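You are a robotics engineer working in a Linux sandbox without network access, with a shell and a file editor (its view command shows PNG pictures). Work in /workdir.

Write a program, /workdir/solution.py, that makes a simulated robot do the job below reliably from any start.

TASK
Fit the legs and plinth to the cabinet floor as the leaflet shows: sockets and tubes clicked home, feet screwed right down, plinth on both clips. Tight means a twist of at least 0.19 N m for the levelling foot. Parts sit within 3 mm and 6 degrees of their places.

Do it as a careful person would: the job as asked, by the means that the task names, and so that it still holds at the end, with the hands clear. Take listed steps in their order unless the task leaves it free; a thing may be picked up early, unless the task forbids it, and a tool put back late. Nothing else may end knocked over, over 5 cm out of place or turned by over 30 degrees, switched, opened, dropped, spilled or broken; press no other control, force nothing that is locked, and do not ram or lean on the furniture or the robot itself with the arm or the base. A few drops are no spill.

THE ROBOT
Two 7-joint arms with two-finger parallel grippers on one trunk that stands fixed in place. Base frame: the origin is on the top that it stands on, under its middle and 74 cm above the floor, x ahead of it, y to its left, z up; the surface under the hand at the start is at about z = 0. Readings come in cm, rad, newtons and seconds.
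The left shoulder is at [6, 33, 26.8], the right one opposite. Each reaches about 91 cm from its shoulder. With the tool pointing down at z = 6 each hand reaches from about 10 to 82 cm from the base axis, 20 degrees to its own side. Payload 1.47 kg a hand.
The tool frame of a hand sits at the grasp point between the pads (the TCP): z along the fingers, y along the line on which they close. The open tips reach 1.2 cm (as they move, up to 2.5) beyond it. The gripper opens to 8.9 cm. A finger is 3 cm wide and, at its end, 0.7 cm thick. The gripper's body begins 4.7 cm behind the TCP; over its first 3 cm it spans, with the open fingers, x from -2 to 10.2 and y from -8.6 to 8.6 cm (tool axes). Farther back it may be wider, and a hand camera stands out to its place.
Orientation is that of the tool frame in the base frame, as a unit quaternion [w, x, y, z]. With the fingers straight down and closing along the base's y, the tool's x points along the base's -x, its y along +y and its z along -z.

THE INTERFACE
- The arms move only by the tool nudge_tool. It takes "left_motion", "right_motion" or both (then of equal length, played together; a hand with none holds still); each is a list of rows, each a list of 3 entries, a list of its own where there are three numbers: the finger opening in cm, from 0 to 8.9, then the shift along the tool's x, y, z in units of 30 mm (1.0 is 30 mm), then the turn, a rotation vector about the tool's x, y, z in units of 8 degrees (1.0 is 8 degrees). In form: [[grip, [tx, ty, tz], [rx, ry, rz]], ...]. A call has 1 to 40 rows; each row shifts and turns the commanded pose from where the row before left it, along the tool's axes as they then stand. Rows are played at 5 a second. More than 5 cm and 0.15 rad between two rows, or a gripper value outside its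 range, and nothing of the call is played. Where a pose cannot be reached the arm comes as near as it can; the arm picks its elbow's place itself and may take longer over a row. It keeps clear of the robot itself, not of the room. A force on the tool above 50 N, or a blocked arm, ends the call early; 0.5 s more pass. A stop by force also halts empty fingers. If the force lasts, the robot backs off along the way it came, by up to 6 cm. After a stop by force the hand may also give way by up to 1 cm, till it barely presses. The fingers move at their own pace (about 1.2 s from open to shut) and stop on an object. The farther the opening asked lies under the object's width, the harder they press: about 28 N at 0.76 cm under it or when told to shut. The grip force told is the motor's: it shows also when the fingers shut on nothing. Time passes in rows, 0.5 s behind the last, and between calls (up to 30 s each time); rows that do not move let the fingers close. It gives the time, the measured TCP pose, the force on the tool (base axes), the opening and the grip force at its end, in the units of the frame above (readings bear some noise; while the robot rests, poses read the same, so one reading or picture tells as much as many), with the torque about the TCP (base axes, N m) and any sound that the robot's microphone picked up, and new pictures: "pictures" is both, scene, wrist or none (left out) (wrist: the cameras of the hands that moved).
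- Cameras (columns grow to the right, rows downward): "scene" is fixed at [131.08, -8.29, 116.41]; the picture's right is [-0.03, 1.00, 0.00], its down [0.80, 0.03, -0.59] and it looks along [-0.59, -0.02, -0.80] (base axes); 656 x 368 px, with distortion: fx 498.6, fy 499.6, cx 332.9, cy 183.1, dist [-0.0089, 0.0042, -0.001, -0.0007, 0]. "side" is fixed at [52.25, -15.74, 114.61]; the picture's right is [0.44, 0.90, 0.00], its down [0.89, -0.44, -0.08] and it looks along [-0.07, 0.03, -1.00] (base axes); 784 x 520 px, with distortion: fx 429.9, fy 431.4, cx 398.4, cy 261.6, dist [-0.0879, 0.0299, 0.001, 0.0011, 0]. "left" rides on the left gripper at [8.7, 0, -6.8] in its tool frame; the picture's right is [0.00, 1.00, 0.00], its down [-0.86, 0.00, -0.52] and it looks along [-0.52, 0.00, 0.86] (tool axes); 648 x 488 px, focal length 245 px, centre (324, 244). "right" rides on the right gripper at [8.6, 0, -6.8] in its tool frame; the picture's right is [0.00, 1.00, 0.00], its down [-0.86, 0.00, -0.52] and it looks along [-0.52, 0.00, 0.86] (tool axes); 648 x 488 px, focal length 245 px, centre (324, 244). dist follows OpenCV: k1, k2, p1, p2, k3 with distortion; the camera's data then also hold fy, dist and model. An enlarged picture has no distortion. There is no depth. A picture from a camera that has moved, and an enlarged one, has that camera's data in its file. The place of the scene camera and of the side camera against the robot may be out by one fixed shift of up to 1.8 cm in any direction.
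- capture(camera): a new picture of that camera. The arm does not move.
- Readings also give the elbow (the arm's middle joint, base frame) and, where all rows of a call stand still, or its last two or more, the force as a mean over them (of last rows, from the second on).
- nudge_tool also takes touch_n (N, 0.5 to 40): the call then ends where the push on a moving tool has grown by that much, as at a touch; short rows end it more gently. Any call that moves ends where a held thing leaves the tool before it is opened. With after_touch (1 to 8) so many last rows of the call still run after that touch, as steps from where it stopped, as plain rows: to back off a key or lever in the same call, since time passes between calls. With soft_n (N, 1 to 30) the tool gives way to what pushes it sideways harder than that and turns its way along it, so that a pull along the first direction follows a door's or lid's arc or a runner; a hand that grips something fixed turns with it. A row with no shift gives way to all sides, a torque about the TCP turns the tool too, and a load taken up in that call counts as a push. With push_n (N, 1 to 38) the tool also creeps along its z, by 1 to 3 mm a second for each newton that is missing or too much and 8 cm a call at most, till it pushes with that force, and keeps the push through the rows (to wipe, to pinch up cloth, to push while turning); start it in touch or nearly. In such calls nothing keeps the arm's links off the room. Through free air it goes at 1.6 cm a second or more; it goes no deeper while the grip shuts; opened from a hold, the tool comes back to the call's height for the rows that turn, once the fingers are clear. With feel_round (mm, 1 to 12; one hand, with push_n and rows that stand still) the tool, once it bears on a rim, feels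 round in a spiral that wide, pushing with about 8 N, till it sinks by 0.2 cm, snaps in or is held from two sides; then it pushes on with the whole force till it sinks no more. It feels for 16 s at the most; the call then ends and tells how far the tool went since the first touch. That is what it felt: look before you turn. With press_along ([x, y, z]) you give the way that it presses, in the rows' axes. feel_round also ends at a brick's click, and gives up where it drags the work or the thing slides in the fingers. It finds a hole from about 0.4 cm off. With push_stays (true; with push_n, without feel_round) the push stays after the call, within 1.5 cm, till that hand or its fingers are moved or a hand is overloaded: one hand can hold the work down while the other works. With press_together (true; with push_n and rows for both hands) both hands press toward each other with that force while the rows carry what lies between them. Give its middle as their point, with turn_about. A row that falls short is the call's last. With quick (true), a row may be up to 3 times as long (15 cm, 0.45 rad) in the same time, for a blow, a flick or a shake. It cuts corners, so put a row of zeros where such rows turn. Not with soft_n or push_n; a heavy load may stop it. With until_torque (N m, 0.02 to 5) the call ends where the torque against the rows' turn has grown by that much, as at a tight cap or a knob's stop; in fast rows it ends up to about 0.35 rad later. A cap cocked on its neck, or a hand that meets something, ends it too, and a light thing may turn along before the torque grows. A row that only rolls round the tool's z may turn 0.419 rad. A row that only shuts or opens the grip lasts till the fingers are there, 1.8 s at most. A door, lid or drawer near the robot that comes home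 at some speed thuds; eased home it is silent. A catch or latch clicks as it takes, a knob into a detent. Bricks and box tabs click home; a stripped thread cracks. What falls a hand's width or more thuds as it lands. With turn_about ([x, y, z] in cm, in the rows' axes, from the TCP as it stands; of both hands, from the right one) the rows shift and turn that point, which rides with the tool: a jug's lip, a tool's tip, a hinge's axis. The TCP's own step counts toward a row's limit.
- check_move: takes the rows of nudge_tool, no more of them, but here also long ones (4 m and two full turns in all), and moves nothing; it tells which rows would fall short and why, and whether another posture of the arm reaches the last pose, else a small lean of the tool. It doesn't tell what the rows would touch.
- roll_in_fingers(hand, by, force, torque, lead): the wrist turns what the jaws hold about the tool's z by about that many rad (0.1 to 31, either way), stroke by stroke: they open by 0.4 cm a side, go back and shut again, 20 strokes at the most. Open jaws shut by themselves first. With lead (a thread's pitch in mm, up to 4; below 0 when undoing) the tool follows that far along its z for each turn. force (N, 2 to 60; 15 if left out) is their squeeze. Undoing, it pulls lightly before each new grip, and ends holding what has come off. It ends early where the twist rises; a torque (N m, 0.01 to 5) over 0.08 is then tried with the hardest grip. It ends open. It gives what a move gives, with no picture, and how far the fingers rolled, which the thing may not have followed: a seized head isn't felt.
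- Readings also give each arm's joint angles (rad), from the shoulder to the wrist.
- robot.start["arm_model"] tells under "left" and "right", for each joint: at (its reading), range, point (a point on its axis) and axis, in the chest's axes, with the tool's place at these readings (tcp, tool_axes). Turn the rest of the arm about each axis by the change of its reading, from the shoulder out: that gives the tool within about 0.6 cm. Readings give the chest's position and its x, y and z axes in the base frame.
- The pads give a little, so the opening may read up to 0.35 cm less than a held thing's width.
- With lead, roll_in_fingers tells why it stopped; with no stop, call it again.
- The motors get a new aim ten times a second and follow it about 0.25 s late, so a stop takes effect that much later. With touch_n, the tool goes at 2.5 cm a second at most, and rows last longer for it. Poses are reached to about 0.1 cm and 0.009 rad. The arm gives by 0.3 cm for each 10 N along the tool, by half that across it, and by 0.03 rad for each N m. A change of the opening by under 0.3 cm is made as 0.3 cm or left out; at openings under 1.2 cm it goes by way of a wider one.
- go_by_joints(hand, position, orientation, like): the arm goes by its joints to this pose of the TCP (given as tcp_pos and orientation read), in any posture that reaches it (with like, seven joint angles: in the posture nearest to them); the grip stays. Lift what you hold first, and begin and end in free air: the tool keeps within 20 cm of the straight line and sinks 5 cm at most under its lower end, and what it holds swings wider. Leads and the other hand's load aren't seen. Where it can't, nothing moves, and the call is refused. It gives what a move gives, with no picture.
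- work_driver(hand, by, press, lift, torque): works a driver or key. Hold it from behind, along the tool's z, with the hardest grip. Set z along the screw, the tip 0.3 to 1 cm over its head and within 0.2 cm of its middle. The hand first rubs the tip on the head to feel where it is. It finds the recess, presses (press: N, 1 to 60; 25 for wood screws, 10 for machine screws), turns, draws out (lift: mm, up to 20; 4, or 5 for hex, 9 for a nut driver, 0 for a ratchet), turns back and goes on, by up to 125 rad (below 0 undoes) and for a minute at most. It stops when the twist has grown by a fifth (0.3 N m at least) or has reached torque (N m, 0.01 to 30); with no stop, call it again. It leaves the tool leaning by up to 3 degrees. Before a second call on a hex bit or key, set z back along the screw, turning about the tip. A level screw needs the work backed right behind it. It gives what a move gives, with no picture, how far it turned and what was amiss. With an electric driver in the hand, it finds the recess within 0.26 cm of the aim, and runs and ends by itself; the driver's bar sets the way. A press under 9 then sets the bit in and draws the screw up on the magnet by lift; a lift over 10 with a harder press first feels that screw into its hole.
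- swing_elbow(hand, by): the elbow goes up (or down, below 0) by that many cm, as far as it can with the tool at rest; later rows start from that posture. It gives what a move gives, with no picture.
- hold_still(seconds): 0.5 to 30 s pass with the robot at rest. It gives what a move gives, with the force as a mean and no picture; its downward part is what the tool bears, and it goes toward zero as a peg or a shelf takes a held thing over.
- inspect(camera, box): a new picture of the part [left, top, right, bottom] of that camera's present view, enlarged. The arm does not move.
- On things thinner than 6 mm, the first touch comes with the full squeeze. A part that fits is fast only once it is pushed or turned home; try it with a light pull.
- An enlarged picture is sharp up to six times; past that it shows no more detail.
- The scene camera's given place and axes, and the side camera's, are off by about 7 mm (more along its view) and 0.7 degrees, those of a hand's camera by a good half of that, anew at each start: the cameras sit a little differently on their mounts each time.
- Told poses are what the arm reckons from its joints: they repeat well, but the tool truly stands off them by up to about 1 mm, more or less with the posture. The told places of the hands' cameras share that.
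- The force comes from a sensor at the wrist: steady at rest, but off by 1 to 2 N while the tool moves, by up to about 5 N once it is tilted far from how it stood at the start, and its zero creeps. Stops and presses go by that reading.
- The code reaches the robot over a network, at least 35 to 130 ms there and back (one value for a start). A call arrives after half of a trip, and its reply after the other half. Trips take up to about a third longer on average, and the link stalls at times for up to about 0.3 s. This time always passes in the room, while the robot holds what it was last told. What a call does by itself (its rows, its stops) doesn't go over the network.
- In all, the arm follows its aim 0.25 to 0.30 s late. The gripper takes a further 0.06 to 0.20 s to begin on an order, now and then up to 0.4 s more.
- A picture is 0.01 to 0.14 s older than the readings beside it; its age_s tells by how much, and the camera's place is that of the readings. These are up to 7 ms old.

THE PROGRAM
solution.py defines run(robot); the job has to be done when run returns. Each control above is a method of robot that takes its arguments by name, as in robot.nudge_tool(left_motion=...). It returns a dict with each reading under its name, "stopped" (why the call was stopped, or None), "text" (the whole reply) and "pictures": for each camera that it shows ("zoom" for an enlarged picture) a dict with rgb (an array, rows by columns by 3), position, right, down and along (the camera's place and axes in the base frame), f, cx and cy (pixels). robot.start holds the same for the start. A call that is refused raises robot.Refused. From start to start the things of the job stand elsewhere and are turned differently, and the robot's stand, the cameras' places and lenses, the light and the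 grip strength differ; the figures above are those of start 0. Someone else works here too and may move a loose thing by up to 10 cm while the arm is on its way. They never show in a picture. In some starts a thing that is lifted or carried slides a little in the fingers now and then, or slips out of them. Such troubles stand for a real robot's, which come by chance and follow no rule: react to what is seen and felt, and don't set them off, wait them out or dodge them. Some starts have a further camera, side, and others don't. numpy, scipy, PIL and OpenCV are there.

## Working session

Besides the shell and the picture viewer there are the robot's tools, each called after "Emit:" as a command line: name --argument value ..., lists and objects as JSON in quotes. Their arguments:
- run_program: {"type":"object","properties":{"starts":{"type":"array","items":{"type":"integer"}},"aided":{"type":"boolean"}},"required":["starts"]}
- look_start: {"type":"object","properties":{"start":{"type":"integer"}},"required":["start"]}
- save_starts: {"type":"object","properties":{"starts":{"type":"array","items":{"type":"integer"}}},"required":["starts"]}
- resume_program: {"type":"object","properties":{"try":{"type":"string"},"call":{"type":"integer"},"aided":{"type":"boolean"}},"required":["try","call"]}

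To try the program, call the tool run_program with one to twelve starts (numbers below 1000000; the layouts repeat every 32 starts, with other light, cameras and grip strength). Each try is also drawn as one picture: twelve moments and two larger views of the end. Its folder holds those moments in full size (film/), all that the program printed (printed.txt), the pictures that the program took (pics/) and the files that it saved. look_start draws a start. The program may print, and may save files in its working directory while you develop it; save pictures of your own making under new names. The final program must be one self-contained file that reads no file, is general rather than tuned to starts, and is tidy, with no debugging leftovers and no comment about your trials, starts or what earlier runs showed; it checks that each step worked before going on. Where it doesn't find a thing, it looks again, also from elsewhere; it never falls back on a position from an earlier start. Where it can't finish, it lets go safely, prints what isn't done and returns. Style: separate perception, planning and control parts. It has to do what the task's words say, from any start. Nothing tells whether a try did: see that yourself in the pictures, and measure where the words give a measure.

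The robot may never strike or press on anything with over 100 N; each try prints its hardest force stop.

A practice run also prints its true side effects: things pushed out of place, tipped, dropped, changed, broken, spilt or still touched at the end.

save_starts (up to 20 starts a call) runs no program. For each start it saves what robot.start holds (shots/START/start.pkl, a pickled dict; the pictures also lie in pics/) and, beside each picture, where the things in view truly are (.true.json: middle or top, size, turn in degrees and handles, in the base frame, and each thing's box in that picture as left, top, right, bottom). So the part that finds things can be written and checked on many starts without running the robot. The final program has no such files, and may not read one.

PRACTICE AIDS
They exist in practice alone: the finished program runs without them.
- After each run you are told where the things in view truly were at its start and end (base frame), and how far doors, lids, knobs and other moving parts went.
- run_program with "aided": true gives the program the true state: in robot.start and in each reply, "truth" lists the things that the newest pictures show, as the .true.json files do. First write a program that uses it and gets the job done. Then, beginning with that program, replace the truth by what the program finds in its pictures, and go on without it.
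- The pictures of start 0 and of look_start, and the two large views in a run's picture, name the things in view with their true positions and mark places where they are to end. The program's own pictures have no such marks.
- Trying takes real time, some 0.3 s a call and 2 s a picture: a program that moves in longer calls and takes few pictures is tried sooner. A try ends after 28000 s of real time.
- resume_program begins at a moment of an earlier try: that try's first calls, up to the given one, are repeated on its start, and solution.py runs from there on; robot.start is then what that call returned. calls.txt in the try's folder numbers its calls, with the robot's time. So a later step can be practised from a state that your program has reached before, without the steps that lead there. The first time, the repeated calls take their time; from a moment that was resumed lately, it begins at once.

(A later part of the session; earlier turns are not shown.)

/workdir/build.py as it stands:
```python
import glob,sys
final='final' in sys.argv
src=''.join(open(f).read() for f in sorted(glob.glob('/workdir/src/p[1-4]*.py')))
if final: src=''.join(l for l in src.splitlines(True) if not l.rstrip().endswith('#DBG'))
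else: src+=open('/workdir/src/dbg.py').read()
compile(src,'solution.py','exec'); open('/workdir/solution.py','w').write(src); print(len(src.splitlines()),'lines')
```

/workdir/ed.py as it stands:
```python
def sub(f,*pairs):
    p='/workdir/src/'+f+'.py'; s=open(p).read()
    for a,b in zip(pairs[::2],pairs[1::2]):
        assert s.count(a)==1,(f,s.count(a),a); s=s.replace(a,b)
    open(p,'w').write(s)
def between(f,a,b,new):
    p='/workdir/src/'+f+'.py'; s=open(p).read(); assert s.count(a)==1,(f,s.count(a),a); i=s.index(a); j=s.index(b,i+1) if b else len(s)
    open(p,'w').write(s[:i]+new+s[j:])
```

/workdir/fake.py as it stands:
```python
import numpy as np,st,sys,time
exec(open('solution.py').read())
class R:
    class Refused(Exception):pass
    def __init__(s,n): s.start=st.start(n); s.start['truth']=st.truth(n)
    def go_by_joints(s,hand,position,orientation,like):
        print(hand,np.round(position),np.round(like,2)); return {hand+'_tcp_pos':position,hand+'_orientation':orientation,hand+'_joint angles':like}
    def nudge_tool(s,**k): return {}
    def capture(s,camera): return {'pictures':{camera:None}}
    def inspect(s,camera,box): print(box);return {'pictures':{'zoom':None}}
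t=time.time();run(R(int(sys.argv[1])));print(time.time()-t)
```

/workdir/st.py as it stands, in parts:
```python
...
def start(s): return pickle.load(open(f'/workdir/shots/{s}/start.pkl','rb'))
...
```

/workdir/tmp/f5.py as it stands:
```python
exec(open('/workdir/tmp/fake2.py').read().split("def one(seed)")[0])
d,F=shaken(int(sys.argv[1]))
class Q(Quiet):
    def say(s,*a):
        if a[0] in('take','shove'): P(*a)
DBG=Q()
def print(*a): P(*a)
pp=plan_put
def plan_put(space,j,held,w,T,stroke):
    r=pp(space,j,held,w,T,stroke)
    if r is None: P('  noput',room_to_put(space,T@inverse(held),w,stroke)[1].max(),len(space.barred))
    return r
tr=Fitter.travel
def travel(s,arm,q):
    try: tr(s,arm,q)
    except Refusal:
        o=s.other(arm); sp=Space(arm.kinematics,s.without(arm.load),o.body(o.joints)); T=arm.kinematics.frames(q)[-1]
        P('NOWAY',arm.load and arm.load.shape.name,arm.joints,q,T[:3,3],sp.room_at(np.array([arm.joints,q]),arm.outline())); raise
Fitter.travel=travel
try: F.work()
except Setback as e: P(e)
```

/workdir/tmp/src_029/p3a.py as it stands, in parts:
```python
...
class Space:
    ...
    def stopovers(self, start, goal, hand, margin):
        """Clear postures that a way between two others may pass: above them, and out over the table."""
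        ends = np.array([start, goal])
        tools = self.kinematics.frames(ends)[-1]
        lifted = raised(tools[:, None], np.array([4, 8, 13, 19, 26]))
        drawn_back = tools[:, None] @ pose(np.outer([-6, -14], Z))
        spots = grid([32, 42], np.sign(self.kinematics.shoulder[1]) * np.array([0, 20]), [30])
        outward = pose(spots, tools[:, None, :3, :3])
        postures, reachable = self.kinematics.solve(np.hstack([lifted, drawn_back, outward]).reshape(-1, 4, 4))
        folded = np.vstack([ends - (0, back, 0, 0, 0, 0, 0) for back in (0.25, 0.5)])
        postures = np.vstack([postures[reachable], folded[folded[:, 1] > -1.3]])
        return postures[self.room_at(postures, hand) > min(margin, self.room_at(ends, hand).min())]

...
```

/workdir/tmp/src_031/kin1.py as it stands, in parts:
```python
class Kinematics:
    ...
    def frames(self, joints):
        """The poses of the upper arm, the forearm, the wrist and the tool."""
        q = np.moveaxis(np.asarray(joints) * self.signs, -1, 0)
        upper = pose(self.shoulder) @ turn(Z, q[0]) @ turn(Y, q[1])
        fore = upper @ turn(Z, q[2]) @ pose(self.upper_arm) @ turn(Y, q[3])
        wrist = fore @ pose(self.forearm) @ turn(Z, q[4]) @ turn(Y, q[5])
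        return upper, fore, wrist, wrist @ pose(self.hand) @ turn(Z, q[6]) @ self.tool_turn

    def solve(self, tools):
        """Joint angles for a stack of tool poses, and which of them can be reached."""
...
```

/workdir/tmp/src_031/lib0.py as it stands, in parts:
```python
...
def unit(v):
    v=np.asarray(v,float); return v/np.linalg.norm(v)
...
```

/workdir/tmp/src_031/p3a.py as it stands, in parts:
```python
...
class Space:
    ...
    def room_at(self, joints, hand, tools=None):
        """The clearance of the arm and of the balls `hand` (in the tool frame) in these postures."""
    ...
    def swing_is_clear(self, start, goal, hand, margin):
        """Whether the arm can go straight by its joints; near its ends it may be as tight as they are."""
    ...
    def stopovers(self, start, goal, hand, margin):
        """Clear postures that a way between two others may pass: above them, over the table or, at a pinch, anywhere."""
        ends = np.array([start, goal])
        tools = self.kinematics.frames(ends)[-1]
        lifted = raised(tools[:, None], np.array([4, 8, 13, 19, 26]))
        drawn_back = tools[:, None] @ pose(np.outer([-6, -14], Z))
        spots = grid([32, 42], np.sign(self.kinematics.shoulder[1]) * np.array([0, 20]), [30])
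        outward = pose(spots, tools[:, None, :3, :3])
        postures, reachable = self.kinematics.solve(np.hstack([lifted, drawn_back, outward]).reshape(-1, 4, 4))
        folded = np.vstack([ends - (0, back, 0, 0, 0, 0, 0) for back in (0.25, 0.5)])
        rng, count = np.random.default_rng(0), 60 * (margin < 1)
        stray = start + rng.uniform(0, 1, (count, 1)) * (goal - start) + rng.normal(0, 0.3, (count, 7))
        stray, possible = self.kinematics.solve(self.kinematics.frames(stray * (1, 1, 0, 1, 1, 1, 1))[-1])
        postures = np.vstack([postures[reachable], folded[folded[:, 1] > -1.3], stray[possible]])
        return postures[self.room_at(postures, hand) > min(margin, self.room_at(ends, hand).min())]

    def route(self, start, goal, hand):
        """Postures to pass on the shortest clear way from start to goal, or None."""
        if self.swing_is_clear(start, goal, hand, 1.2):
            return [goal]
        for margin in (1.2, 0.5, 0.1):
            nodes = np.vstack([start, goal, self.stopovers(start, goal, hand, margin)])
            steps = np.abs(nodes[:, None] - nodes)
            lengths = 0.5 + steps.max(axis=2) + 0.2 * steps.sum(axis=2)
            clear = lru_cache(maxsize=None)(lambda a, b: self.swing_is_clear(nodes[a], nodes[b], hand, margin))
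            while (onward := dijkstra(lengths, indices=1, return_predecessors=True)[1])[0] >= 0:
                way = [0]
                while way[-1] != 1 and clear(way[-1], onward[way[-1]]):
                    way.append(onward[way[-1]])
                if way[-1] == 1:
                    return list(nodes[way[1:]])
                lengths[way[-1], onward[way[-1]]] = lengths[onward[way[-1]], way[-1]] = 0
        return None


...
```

```bash
cd /workdir && python3 - <<'E'
from ed import *
between('p3a','        rng, count = np.random.default_rng(0), 60','        return postures[self.room_at','''        postures = np.vstack([postures[reachable], folded[folded[:, 1] > -1.3]])
''')
sub('p3a','above them, over the table or, at a pinch, anywhere."""','above them, and out over the table."""',
'''    def route(self, start, goal, hand):''','''    def ways_out(self, start, goal, hand, margin):
        """Postures that can be reached from a tight one in short steps: a random tree that grows toward the goal."""
        rng, tree = np.random.default_rng(0), start[None]
        for _ in range(250 if self.room_at(tree, hand + (0, 0, 0, 4))[0] < 0 else 0):
            aim = start + rng.uniform(0, 0.6) * (goal - start) + rng.normal(0, 0.4, 7) * (1, 1, 0, 1, 1, 1, 1)
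            near = tree[np.linalg.norm(tree - aim, axis=1).argmin()]
            step, possible = self.kinematics.solve(self.kinematics.frames(near + 0.25 * unit(aim - near))[-1][None])
            if (len(tree) < 40 and possible[0] and self.room_at(step, hand)[0] > margin
                    and self.swing_is_clear(near, step[0], hand, margin)):
                tree = np.vstack([tree, step])
        return tree[1:]

    def route(self, start, goal, hand):''',
'''        for margin in (1.2, 0.5, 0.1):
            nodes = np.vstack([start, goal, self.stopovers(start, goal, hand, margin)])
''','''        for margin, cornered in ((1.2, False), (0.5, False), (0.5, True), (0.1, True)):
            nodes = np.vstack([start, goal, self.stopovers(start, goal, hand, margin)])
            if cornered:
                nodes = np.vstack([nodes, *(self.ways_out(*ends, hand, margin) for ends in (nodes[:2], nodes[1::-1]))])
''')
E
export OMP_NUM_THREADS=1; time ( (python3 tmp/f5.py 85 | grep -v 'take [stfp]' > tmp/o1; python3 tmp/f5.py 73 | grep -B1 -A2 NOWAY >> tmp/o1) & timeout 200 python3 -u tmp/f5.py 57 2>&1 | head -14 > tmp/o2; wait; cat tmp/o1 tmp/o2 | sed 's/(Hold(piece=\([0-9]\).*))/p\1/; s/  */ /g')
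```

```text
take clip [30.2 14.1 1.7] right p1, '0.80 0.48') [0. 0.]
take clip [ 9.8 22.1 1.7] left p0, '0.35 0.64') [45. 45.]
NOWAY clip [ 2.09 -0.34 0. 2.95 -0.37 1.26 2.88] [ 1.22 0.18 0. 2.37 -0.25 1.35 2.94] [19.91 11.41 7.83] [0.41 1.5 ]
 noput -1.5 1
Trying again: the clip cannot be brought to its place as it is held.
take clip [19.9 13.6 1.6] right p1, '1.00 0.75') [0. 0.]
take socket [24.7 7.9 2.1] right p0, '1.00 1.10') [0. 0.]
take socket [18.4 12.9 2.1] right p0, '1.00 1.10') [0. 0.]
take socket [11.3 -1.9 2. ] right p0, '1.00 1.50') [15. 15.]
take socket [-5.4 11. 2.1] left p0, '0.94 1.50') [8. 8.]
NOWAY socket [ 2.14 -0.62 0. 2.99 -0.19 0.76 -1.59] [ 1.11 0.19 0. 2.23 -0.2 0.71 -1.63] [29.01 -8.42 9.77] [1.5 1.5]
NOWAY socket [ 2.14 -0.62 0. 2.99 -0.19 0.76 -1.59] [ 1.07 0.28 0. 2.06 -0.04 0.93 -0.21] [29.25 -8.55 9.77] [1.5 1.5]
real	3m20.019s
user	4m31.668s
sys	0m2.727s
```

```bash
cd /workdir && export OMP_NUM_THREADS=1; python3 tmp/fake.py 031_start67 031_start68 031_start73 031_start77; python3 build.py; cat tmp/drop.txt
```

```text
031_start67 19s 
031_start68 30s staged tube | staged tube
031_start73 14s staged tube
031_start77 27s staged tube
2229 lines
0
```

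Emit:
run_program --starts '[20,21,22,23,24,25,26,27,28,29]'

```text
start 20: the program ran to its end; ended at 1094 s after 587 calls; force stops 0; side effects: none; picture: runs/032_start20/film.png
truly, at the start (base frame, cm): plinth clip middle [31.6, 16.3, 1.9], turned -93.0 degrees; plinth clip middle [20.4, 25.7, 1.9], turned -49.0 degrees; plinth board middle [69.3, -40.3, 7.5], turned 45.0 degrees; leg socket middle [21.5, 12.6, 2.1], turned 16.0 degrees; leg tube middle [63.5, -16.1, 1.5], turned -136.0 degrees; levelling foot middle [56.8, -27.8, 2.5], turned -25.0 degrees; leg socket middle [4.7, 18.3, 2.1], turned -122.0 degrees; leg tube middle [72.7, -26.3, 1.5], turned 65.0 degrees; levelling foot middle [63.1, -35.4, 2.5], turned 134.0 degrees; leg socket middle [13.2, -5.5, 2.1], turned 113.0 degrees; leg tube middle [60.4, -22.3, 5.2], turned 135.0 degrees; levelling foot middle [52.4, -38.8, 2.5], turned 160.0 degrees; leg socket middle [25.0, 3.6, 2.1], turned 147.0 degrees; leg tube middle [68.6, -22.1, 5.2], turned 148.0 degrees; levelling foot middle [39.6, -36.6, 2.5], turned 138.0 degrees; cabinet floor panel middle [40.4, -11.2, 0.9], turned 135.0 degrees
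truly, at the end (base frame, cm): plinth clip middle [42.2, -23.5, 6.9], turned 135.0 degrees; plinth clip middle [28.1, -9.3, 6.9], turned 135.0 degrees; plinth board middle [32.5, -19.2, 8.9], turned 135.0 degrees; leg socket middle [53.9, -12.0, 3.0], turned -45.0 degrees; leg tube middle [43.2, -22.5, 7.6], turned -68.0 degrees; levelling foot middle [39.8, 2.3, 13.9], turned -13.0 degrees; leg socket middle [29.2, -8.3, 3.0], turned -45.0 degrees; leg tube middle [53.9, -12.0, 7.6], turned 55.0 degrees; levelling foot middle [43.2, -22.5, 13.9], turned 125.0 degrees; leg socket middle [39.8, 2.3, 3.0], turned 45.0 degrees; leg tube middle [29.2, -8.3, 7.6], turned 149.0 degrees; levelling foot middle [53.9, -12.0, 13.9], turned 166.0 degrees; leg socket middle [43.2, -22.5, 3.0], turned 135.0 degrees; leg tube middle [39.8, 2.3, 7.6], turned 161.0 degrees; levelling foot middle [29.2, -8.3, 13.9], turned 135.0 degrees; cabinet leaflet middle [34.4, -54.8, 13.3], turned 138.0 degrees
Trying again: a foot is not where it was.

start 21: the program ran to its end; ended at 1070 s after 590 calls; force stops 0; side effects: none; picture: runs/032_start21/film.png
truly, at the start (base frame, cm): plinth clip middle [37.5, 22.2, 1.9], turned -61.0 degrees; plinth clip middle [29.9, 34.0, 1.9], turned 99.0 degrees; plinth board middle [76.3, -33.2, 7.5], turned 45.0 degrees; leg socket middle [32.7, 12.2, 2.1], turned 122.0 degrees; leg tube middle [73.2, -8.5, 1.5], turned 115.0 degrees; levelling foot middle [59.7, -20.9, 2.5], turned 162.0 degrees; leg socket middle [26.2, 22.8, 2.1], turned 167.0 degrees; leg tube middle [79.4, -17.1, 1.5], turned 118.0 degrees; levelling foot middle [63.4, -32.9, 2.5], turned -69.0 degrees; leg socket middle [20.7, -5.0, 2.1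], turned 24.0 degrees; leg tube middle [66.8, -14.6, 1.5], turned -125.0 degrees; levelling foot middle [49.0, -34.9, 2.5], turned -151.0 degrees; leg socket middle [9.4, 10.0, 2.1], turned 82.0 degrees; leg tube middle [70.4, -22.0, 1.5], turned -139.0 degrees; levelling foot middle [77.0, -47.1, 2.5], turned 69.0 degrees; cabinet floor panel middle [47.5, -4.1, 0.9], turned 135.0 degrees
truly, at the end (base frame, cm): plinth clip middle [49.3, -16.4, 6.9], turned 135.0 degrees; plinth clip middle [35.2, -2.2, 6.9], turned 135.0 degrees; plinth board middle [39.6, -12.0, 8.9], turned 135.0 degrees; leg socket middle [50.3, -15.4, 3.0], turned 45.0 degrees; leg tube middle [46.9, 9.3, 7.6], turned 109.0 degrees; levelling foot middle [46.9, 9.3, 13.9], turned 175.0 degrees; leg socket middle [60.9, -4.9, 3.0], turned 135.0 degrees; leg tube middle [50.3, -15.4, 7.6], turned 149.0 degrees; levelling foot middle [60.9, -4.9, 13.9], turned -64.0 degrees; leg socket middle [46.9, 9.3, 3.0], turned -45.0 degrees; leg tube middle [36.2, -1.2, 7.6], turned -131.0 degrees; levelling foot middle [36.2, -1.2, 13.9], turned -135.0 degrees; leg socket middle [36.2, -1.2, 3.0], turned 135.0 degrees; leg tube middle [60.9, -4.9, 7.6], turned -104.0 degrees; levelling foot middle [50.3, -15.4, 13.9], turned 151.0 degrees; cabinet leaflet middle [35.1, -46.8, 13.3], turned 141.0 degrees

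start 22: the program ran to its end; ended at 995 s after 573 calls; force stops 0; side effects: none; picture: runs/032_start22/film.png
truly, at the start (base frame, cm): plinth clip middle [33.5, 14.1, 1.9], turned 67.0 degrees; plinth clip middle [21.1, 23.7, 1.9], turned 63.0 degrees; plinth board middle [69.3, -40.3, 7.5], turned 45.0 degrees; leg socket middle [25.7, 5.1, 2.1], turned 133.0 degrees; leg tube middle [67.1, -13.7, 1.5], turned 64.0 degrees; levelling foot middle [39.1, -40.7, 2.5], turned -155.0 degrees; leg socket middle [22.7, 11.8, 2.1], turned 48.0 degrees; leg tube middle [73.2, -24.0, 1.5], turned -2.0 degrees; levelling foot middle [63.8, -35.0, 2.5], turned -43.0 degrees; leg socket middle [12.9, -17.4, 2.1], turned 57.0 degrees; leg tube middle [63.4, -22.4, 5.2], turned 141.0 degrees; levelling foot middle [55.7, -30.1, 2.5], turned -170.0 degrees; leg socket middle [11.2, 12.0, 2.1], turned -109.0 degrees; leg tube middle [69.6, -29.3, 1.5], turned 167.0 degrees; levelling foot middle [50.2, -48.1, 2.5], turned -16.0 degrees; cabinet leaflet middle [30.5, -56.3, 13.3], turned 129.0 degrees
truly, at the end (base frame, cm): plinth clip middle [42.2, -23.6, 6.9], turned 136.0 degrees; plinth clip middle [28.1, -9.3, 6.9], turned 136.0 degrees; plinth board middle [32.5, -19.2, 8.9], turned 135.0 degrees; leg socket middle [43.2, -22.5, 3.0], turned 44.0 degrees; leg tube middle [39.8, 2.3, 7.6], turned -60.0 degrees; levelling foot middle [29.1, -8.3, 13.9], turned -143.0 degrees; leg socket middle [53.9, -12.0, 3.0], turned 44.0 degrees; leg tube middle [43.2, -22.5, 7.6], turned -10.0 degrees; levelling foot middle [43.2, -22.5, 13.9], turned -55.0 degrees; leg socket middle [29.2, -8.3, 3.0], turned 45.0 degrees; leg tube middle [29.2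, -8.3, 7.6], turned 150.0 degrees; levelling foot middle [39.8, 2.3, 13.9], turned -159.0 degrees; leg socket middle [39.8, 2.3, 3.0], turned -135.0 degrees; leg tube middle [53.9, -12.0, 7.6], turned 57.0 degrees; levelling foot middle [53.9, -12.0, 13.9], turned -7.0 degrees; cabinet leaflet middle [30.5, -56.3, 13.3], turned 129.0 degrees

start 23: the program ran to its end; ended at 1038 s after 582 calls; force stops 0; side effects: none; picture: runs/032_start23/film.png
truly, at the start (base frame, cm): plinth clip middle [32.9, 15.7, 1.9], turned 46.0 degrees; plinth clip middle [24.4, 22.4, 1.9], turned 88.0 degrees; plinth board middle [69.3, -40.3, 7.5], turned 45.0 degrees; leg socket middle [27.1, 6.1, 2.1], turned 129.0 degrees; leg tube middle [65.2, -15.0, 5.2], turned 130.0 degrees; levelling foot middle [52.0, -29.0, 2.5], turned 155.0 degrees; leg socket middle [11.6, 16.3, 2.1], turned -51.0 degrees; leg tube middle [70.7, -24.2, 1.5], turned -146.0 degrees; levelling foot middle [63.3, -35.1, 2.5], turned 60.0 degrees; leg socket middle [21.3, 1.3, 2.1], turned 133.0 degrees; leg tube middle [58.0, -21.2, 1.5], turned 51.0 degrees; levelling foot middle [33.8, -31.3, 2.5], turned 65.0 degrees; leg socket middle [16.8, 9.6, 2.1], turned -69.0 degrees; leg tube middle [64.2, -24.0, 1.5], turned -136.0 degrees; levelling foot middle [47.6, -36.9, 2.5], turned 47.0 degrees; cabinet floor panel middle [40.4, -11.2, 0.9], turned 135.0 degrees
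truly, at the end (base frame, cm): plinth clip middle [42.2, -23.5, 6.9], turned 134.0 degrees; plinth clip middle [28.2, -9.2, 6.9], turned 135.0 degrees; plinth board middle [32.5, -19.1, 8.9], turned 135.0 degrees; leg socket middle [53.9, -12.0, 3.0], turned 135.0 degrees; leg tube middle [29.1, -8.3, 7.6], turned 137.0 degrees; levelling foot middle [39.8, 2.3, 13.9], turned 172.0 degrees; leg socket middle [29.1, -8.3, 3.0], turned -46.0 degrees; leg tube middle [53.9, -12.0, 7.6], turned -160.0 degrees; levelling foot middle [43.2, -22.5, 13.9], turned 54.0 degrees; leg socket middle [39.8, 2.3, 3.0], turned 135.0 degrees; leg tube middle [39.8, 2.3, 7.6], turned 100.0 degrees; levelling foot middle [29.1, -8.3, 13.9], turned 81.0 degrees; leg socket middle [43.2, -22.5, 3.0], turned -135.0 degrees; leg tube middle [43.2, -22.5, 7.6], turned -23.0 degrees; levelling foot middle [53.9, -12.0, 13.9], turned 60.0 degrees; cabinet leaflet middle [32.3, -55.6, 13.3], turned 142.0 degrees

start 24: the program ran to its end; ended at 1053 s after 594 calls; force stops 0; side effects: none; picture: runs/032_start24/film.png
truly, at the start (base frame, cm): plinth clip middle [37.8, 21.5, 1.9], turned 46.0 degrees; plinth clip middle [26.7, 30.5, 1.9], turned 86.0 degrees; plinth board middle [76.3, -33.2, 7.5], turned 45.0 degrees; leg socket middle [29.8, 20.0, 2.1], turned 140.0 degrees; leg tube middle [74.8, -7.2, 1.5], turned -17.0 degrees; levelling foot middle [67.6, -28.5, 2.5], turned -33.0 degrees; leg socket middle [15.6, 7.1, 2.1], turned 153.0 degrees; leg tube middle [80.9, -15.4, 1.5], turned -64.0 degrees; levelling foot middle [54.3, -27.6, 2.5], turned 91.0 degrees; leg socket middle [18.2, -4.9, 2.1], turned -104.0 degrees; leg tube middle [65.4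, -17.2, 1.5], turned -143.0 degrees; levelling foot middle [78.3, -44.4, 2.5], turned -15.0 degrees; leg socket middle [24.7, 9.5, 2.1], turned 117.0 degrees; leg tube middle [74.2, -21.3, 1.5], turned 30.0 degrees; levelling foot middle [60.3, -35.2, 2.5], turned 169.0 degrees; cabinet floor panel middle [47.5, -4.1, 0.9], turned 135.0 degrees
truly, at the end (base frame, cm): plinth clip middle [49.2, -16.5, 6.9], turned 136.0 degrees; plinth clip middle [35.2, -2.2, 6.9], turned 136.0 degrees; plinth board middle [39.6, -12.1, 8.9], turned 135.0 degrees; leg socket middle [36.2, -1.2, 3.0], turned 134.0 degrees; leg tube middle [36.2, -1.2, 7.6], turned 14.0 degrees; levelling foot middle [46.9, 9.3, 13.9], turned -29.0 degrees; leg socket middle [46.9, 9.3, 3.0], turned -135.0 degrees; leg tube middle [46.9, 9.3, 7.6], turned -40.0 degrees; levelling foot middle [36.2, -1.2, 13.9], turned 103.0 degrees; leg socket middle [50.3, -15.4, 3.0], turned -135.0 degrees; leg tube middle [60.9, -4.9, 7.6], turned -116.0 degrees; levelling foot middle [50.3, -15.4, 13.9], turned 82.0 degrees; leg socket middle [60.9, -4.9, 3.0], turned 45.0 degrees; leg tube middle [50.3, -15.4, 7.6], turned 89.0 degrees; levelling foot middle [60.9, -4.9, 13.9], turned 176.0 degrees; cabinet leaflet middle [39.0, -43.5, 13.3], turned 145.0 degrees
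Trying again: a socket is not where it was.

start 25: the program ran to its end; ended at 1122 s after 614 calls; force stops 0; side effects: none; picture: runs/032_start25/film.png
truly, at the start (base frame, cm): plinth clip middle [34.0, 18.8, 1.9], turned 24.0 degrees; plinth clip middle [20.3, 29.4, 1.9], turned -107.0 degrees; plinth board middle [72.8, -36.7, 7.5], turned 45.0 degrees; leg socket middle [31.5, 9.2, 2.1], turned -134.0 degrees; leg tube middle [68.7, -6.2, 1.5], turned 62.0 degrees; levelling foot middle [50.7, -34.3, 2.5], turned 152.0 degrees; leg socket middle [24.2, 18.5, 2.1], turned 48.0 degrees; leg tube middle [78.2, -20.0, 1.5], turned 17.0 degrees; levelling foot middle [58.2, -40.7, 2.5], turned 98.0 degrees; leg socket middle [18.5, -2.3, 2.1], turned 62.0 degrees; leg tube middle [64.2, -17.2, 1.5], turned 38.0 degrees; levelling foot middle [66.2, -31.3, 2.5], turned 114.0 degrees; leg socket middle [10.4, 3.1, 2.1], turned -94.0 degrees; leg tube middle [69.3, -23.1, 5.2], turned 140.0 degrees; levelling foot middle [40.4, -32.5, 2.5], turned -117.0 degrees; cabinet leaflet middle [34.0, -47.8, 13.3], turned 133.0 degrees
truly, at the end (base frame, cm): plinth clip middle [45.8, -20.0, 6.9], turned 134.0 degrees; plinth clip middle [31.7, -5.8, 6.9], turned 133.0 degrees; plinth board middle [36.0, -15.5, 8.9], turned 135.0 degrees; leg socket middle [57.5, -8.4, 3.0], turned -135.0 degrees; leg tube middle [43.4, 5.8, 7.6], turned -10.0 degrees; levelling foot middle [43.4, 5.8, 13.9], turned 168.0 degrees; leg socket middle [43.4, 5.8, 3.0], turned 45.0 degrees; leg tube middle [57.5, -8.4, 7.6], turned -64.0 degrees; levelling foot middle [46.8, -19.0, 13.9], turned 150.0 degrees; leg socket middle [46.8, -19.0, 3.0],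 turned 45.0 degrees; leg tube middle [46.8, -19.0, 7.6], turned 44.0 degrees; levelling foot middle [57.5, -8.4, 13.9], turned 167.0 degrees; leg socket middle [32.7, -4.8, 3.0], turned -135.0 degrees; leg tube middle [32.7, -4.8, 7.6], turned 159.0 degrees; levelling foot middle [32.7, -4.8, 13.9], turned -105.0 degrees; cabinet leaflet middle [34.0, -47.8, 13.3], turned 133.0 degrees
Trying again: a socket is not where it was.

start 26: the program ran to its end; ended at 1110 s after 620 calls; force stops 1, the hardest at 50 N; side effects: none; picture: runs/032_start26/film.png
truly, at the start (base frame, cm): plinth clip middle [40.1, 22.8, 1.9], turned 41.0 degrees; plinth clip middle [18.9, 36.3, 1.9], turned 32.0 degrees; plinth board middle [76.3, -33.2, 7.5], turned 45.0 degrees; leg socket middle [29.4, 18.9, 2.1], turned -148.0 degrees; leg tube middle [73.1, -12.4, 1.5], turned -156.0 degrees; levelling foot middle [81.5, -18.3, 2.5], turned 127.0 degrees; leg socket middle [23.9, 24.8, 2.1], turned 151.0 degrees; leg tube middle [77.0, -23.4, 5.2], turned 148.0 degrees; levelling foot middle [55.9, -40.3, 2.5], turned -145.0 degrees; leg socket middle [23.1, 3.5, 2.1], turned 130.0 degrees; leg tube middle [62.7, -17.6, 1.5], turned 110.0 degrees; levelling foot middle [65.8, -28.6, 2.5], turned -164.0 degrees; leg socket middle [13.8, 7.1, 2.1], turned 38.0 degrees; leg tube middle [73.2, -19.4, 5.2], turned 137.0 degrees; levelling foot middle [48.4, -33.2, 2.5], turned -32.0 degrees; cabinet floor panel middle [47.5, -4.1, 0.9], turned 135.0 degrees
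truly, at the end (base frame, cm): plinth clip middle [49.3, -16.4, 6.9], turned 136.0 degrees; plinth clip middle [35.2, -2.2, 6.9], turned 134.0 degrees; plinth board middle [39.6, -11.9, 8.9], turned 135.0 degrees; leg socket middle [61.0, -4.9, 3.0], turned 135.0 degrees; leg tube middle [50.3, -15.4, 7.6], turned -164.0 degrees; levelling foot middle [50.3, -15.4, 13.9], turned 130.0 degrees; leg socket middle [36.2, -1.2, 3.0], turned 135.0 degrees; leg tube middle [46.9, 9.3, 7.6], turned -144.0 degrees; levelling foot middle [61.0, -4.9, 13.9], turned -138.0 degrees; leg socket middle [50.3, -15.4, 3.0], turned 45.0 degrees; leg tube middle [61.0, -4.9, 7.6], turned -123.0 degrees; levelling foot middle [46.9, 9.3, 13.9], turned -158.0 degrees; leg socket middle [46.9, 9.3, 3.0], turned 45.0 degrees; leg tube middle [36.2, -1.2, 7.6], turned 146.0 degrees; levelling foot middle [36.2, -1.2, 13.9], turned -15.0 degrees; cabinet leaflet middle [37.0, -49.7, 13.3], turned 146.0 degrees

start 27: the program ran to its end; ended at 1070 s after 572 calls; force stops 0; side effects: none; picture: runs/032_start27/film.png
truly, at the start (base frame, cm): plinth clip middle [35.6, 14.4, 1.9], turned 27.0 degrees; plinth clip middle [23.2, 20.2, 1.9], turned 110.0 degrees; plinth board middle [69.3, -40.3, 7.5], turned 45.0 degrees; leg socket middle [21.3, 1.3, 2.1], turned 148.0 degrees; leg tube middle [63.7, -17.8, 1.5], turned 13.0 degrees; levelling foot middle [54.8, -28.9, 2.5], turned 135.0 degrees; leg socket middle [27.0, 7.9, 2.1], turned 149.0 degrees; leg tube middle [70.6, -21.3, 5.2], turned 144.0 degrees; levelling foot middle [61.7, -33.7, 2.5], turned 74.0 degrees; leg socket middle [8.5, -10.5, 2.1], turned -41.0 degrees; leg tube middle [61.2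, -24.1, 5.2], turned 135.0 degrees; levelling foot middle [43.6, -42.9, 2.5], turned -47.0 degrees; leg socket middle [7.1, 9.6, 2.1], turned 117.0 degrees; leg tube middle [67.1, -33.6, 1.5], turned -134.0 degrees; levelling foot middle [50.0, -37.7, 2.5], turned 113.0 degrees; cabinet leaflet middle [30.9, -58.2, 13.3], turned 151.0 degrees
truly, at the end (base frame, cm): plinth clip middle [42.2, -23.5, 6.9], turned 135.0 degrees; plinth clip middle [28.2, -9.3, 6.9], turned 135.0 degrees; plinth board middle [32.5, -19.1, 8.9], turned 135.0 degrees; leg socket middle [43.2, -22.5, 3.0], turned 135.0 degrees; leg tube middle [43.2, -22.5, 7.6], turned 28.0 degrees; levelling foot middle [39.8, 2.3, 13.9], turned 147.0 degrees; leg socket middle [53.9, -11.9, 3.0], turned 135.0 degrees; leg tube middle [39.8, 2.3, 7.6], turned 158.0 degrees; levelling foot middle [43.2, -22.5, 13.9], turned 101.0 degrees; leg socket middle [39.8, 2.3, 3.0], turned -135.0 degrees; leg tube middle [29.2, -8.3, 7.6], turned 152.0 degrees; levelling foot middle [29.2, -8.3, 13.9], turned -30.0 degrees; leg socket middle [29.2, -8.3, 3.0], turned 135.0 degrees; leg tube middle [53.9, -11.9, 7.6], turned -53.0 degrees; levelling foot middle [53.9, -11.9, 13.9], turned 125.0 degrees; cabinet leaflet middle [30.9, -58.2, 13.3], turned 151.0 degrees
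Trying again: a foot is not where it was.

start 28: the program ran to its end; ended at 1120 s after 592 calls; force stops 0; side effects: none; picture: runs/032_start28/film.png
truly, at the start (base frame, cm): plinth clip middle [30.6, 12.0, 1.9], turned 167.0 degrees; plinth clip middle [16.7, 18.3, 1.9], turned 49.0 degrees; plinth board middle [65.7, -43.8, 7.5], turned 45.0 degrees; leg socket middle [24.4, 3.1, 2.1], turned 149.0 degrees; leg tube middle [62.7, -16.2, 1.5], turned 51.0 degrees; levelling foot middle [51.3, -32.0, 2.5], turned 141.0 degrees; leg socket middle [19.9, 9.6, 2.1], turned 122.0 degrees; leg tube middle [69.0, -30.8, 1.5], turned 50.0 degrees; levelling foot middle [51.7, -47.7, 2.5], turned 156.0 degrees; leg socket middle [11.7, -5.5, 2.1], turned -80.0 degrees; leg tube middle [53.9, -23.9, 5.2], turned -31.0 degrees; levelling foot middle [14.4, -22.1, 2.5], turned 38.0 degrees; leg socket middle [10.0, 4.9, 2.1], turned 106.0 degrees; leg tube middle [64.2, -25.0, 1.5], turned -133.0 degrees; levelling foot middle [43.2, -39.7, 2.5], turned -135.0 degrees; cabinet floor panel middle [36.9, -14.7, 0.9], turned 135.0 degrees
truly, at the end (base frame, cm): plinth clip middle [38.7, -27.0, 6.9], turned 135.0 degrees; plinth clip middle [24.6, -12.8, 6.9], turned 134.0 degrees; plinth board middle [29.0, -22.6, 8.9], turned 135.0 degrees; leg socket middle [50.3, -15.5, 3.0], turned 135.0 degrees; leg tube middle [39.7, -26.0, 7.6], turned 54.0 degrees; levelling foot middle [36.3, -1.3, 13.9], turned 151.0 degrees; leg socket middle [25.6, -11.8, 3.0], turned 45.0 degrees; leg tube middle [50.3, -15.5, 7.6], turned 36.0 degrees; levelling foot middle [25.6, -11.8, 13.9], turned -86.0 degrees; leg socket middle [39.7, -26.0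, 3.0], turned -135.0 degrees; leg tube middle [25.6, -11.8, 7.6], turned -26.0 degrees; levelling foot middle [39.7, -26.0, 13.9], turned -27.0 degrees; leg socket middle [36.3, -1.3, 3.0], turned 135.0 degrees; leg tube middle [36.3, -1.3, 7.6], turned -16.0 degrees; levelling foot middle [50.3, -15.5, 13.9], turned -141.0 degrees; cabinet leaflet middle [31.6, -58.8, 13.3], turned 143.0 degrees
Trying again: a socket is not where it was.

start 29: the program ran to its end; ended at 1052 s after 577 calls; force stops 0; side effects: none; picture: runs/032_start29/film.png
truly, at the start (base frame, cm): plinth clip middle [30.5, 11.4, 1.9], turned 68.0 degrees; plinth clip middle [18.4, 25.2, 1.9], turned 111.0 degrees; plinth board middle [69.3, -40.3, 7.5], turned 45.0 degrees; leg socket middle [21.1, 6.7, 2.1], turned 128.0 degrees; leg tube middle [61.4, -7.5, 1.5], turned -52.0 degrees; levelling foot middle [46.1, -46.1, 2.5], turned 31.0 degrees; leg socket middle [25.0, 20.6, 2.1], turned -152.0 degrees; leg tube middle [70.1, -18.4, 1.5], turned 116.0 degrees; levelling foot middle [81.0, -44.8, 2.5], turned 136.0 degrees; leg socket middle [18.6, -2.0, 2.1], turned -120.0 degrees; leg tube middle [62.6, -21.6, 1.5], turned 19.0 degrees; levelling foot middle [46.0, -33.4, 2.5], turned -147.0 degrees; leg socket middle [9.1, 3.1, 2.1], turned 131.0 degrees; leg tube middle [58.8, -27.4, 1.5], turned -176.0 degrees; levelling foot middle [56.4, -42.7, 2.5], turned 127.0 degrees; cabinet floor panel middle [40.4, -11.2, 0.9], turned 135.0 degrees
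truly, at the end (base frame, cm): plinth clip middle [42.2, -23.6, 6.9], turned 137.0 degrees; plinth clip middle [28.1, -9.3, 6.9], turned 137.0 degrees; plinth board middle [32.6, -19.2, 8.9], turned 134.0 degrees; leg socket middle [43.2, -22.5, 3.0], turned 45.0 degrees; leg tube middle [53.9, -12.0, 7.6], turned 100.0 degrees; levelling foot middle [29.2, -8.3, 13.9], turned 54.0 degrees; leg socket middle [53.9, -12.0, 3.0], turned 135.0 degrees; leg tube middle [43.2, -22.5, 7.6], turned -1.0 degrees; levelling foot middle [43.2, -22.5, 13.9], turned -142.0 degrees; leg socket middle [39.8, 2.3, 3.0], turned -135.0 degrees; leg tube middle [29.2, -8.3, 7.6], turned -19.0 degrees; levelling foot middle [39.8, 2.3, 13.9], turned -136.0 degrees; leg socket middle [29.2, -8.3, 3.0], turned 135.0 degrees; leg tube middle [39.8, 2.3, 7.6], turned 154.0 degrees; levelling foot middle [53.9, -12.0, 13.9], turned -165.0 degrees; cabinet leaflet middle [27.0, -58.0, 13.3], turned 153.0 degrees
```

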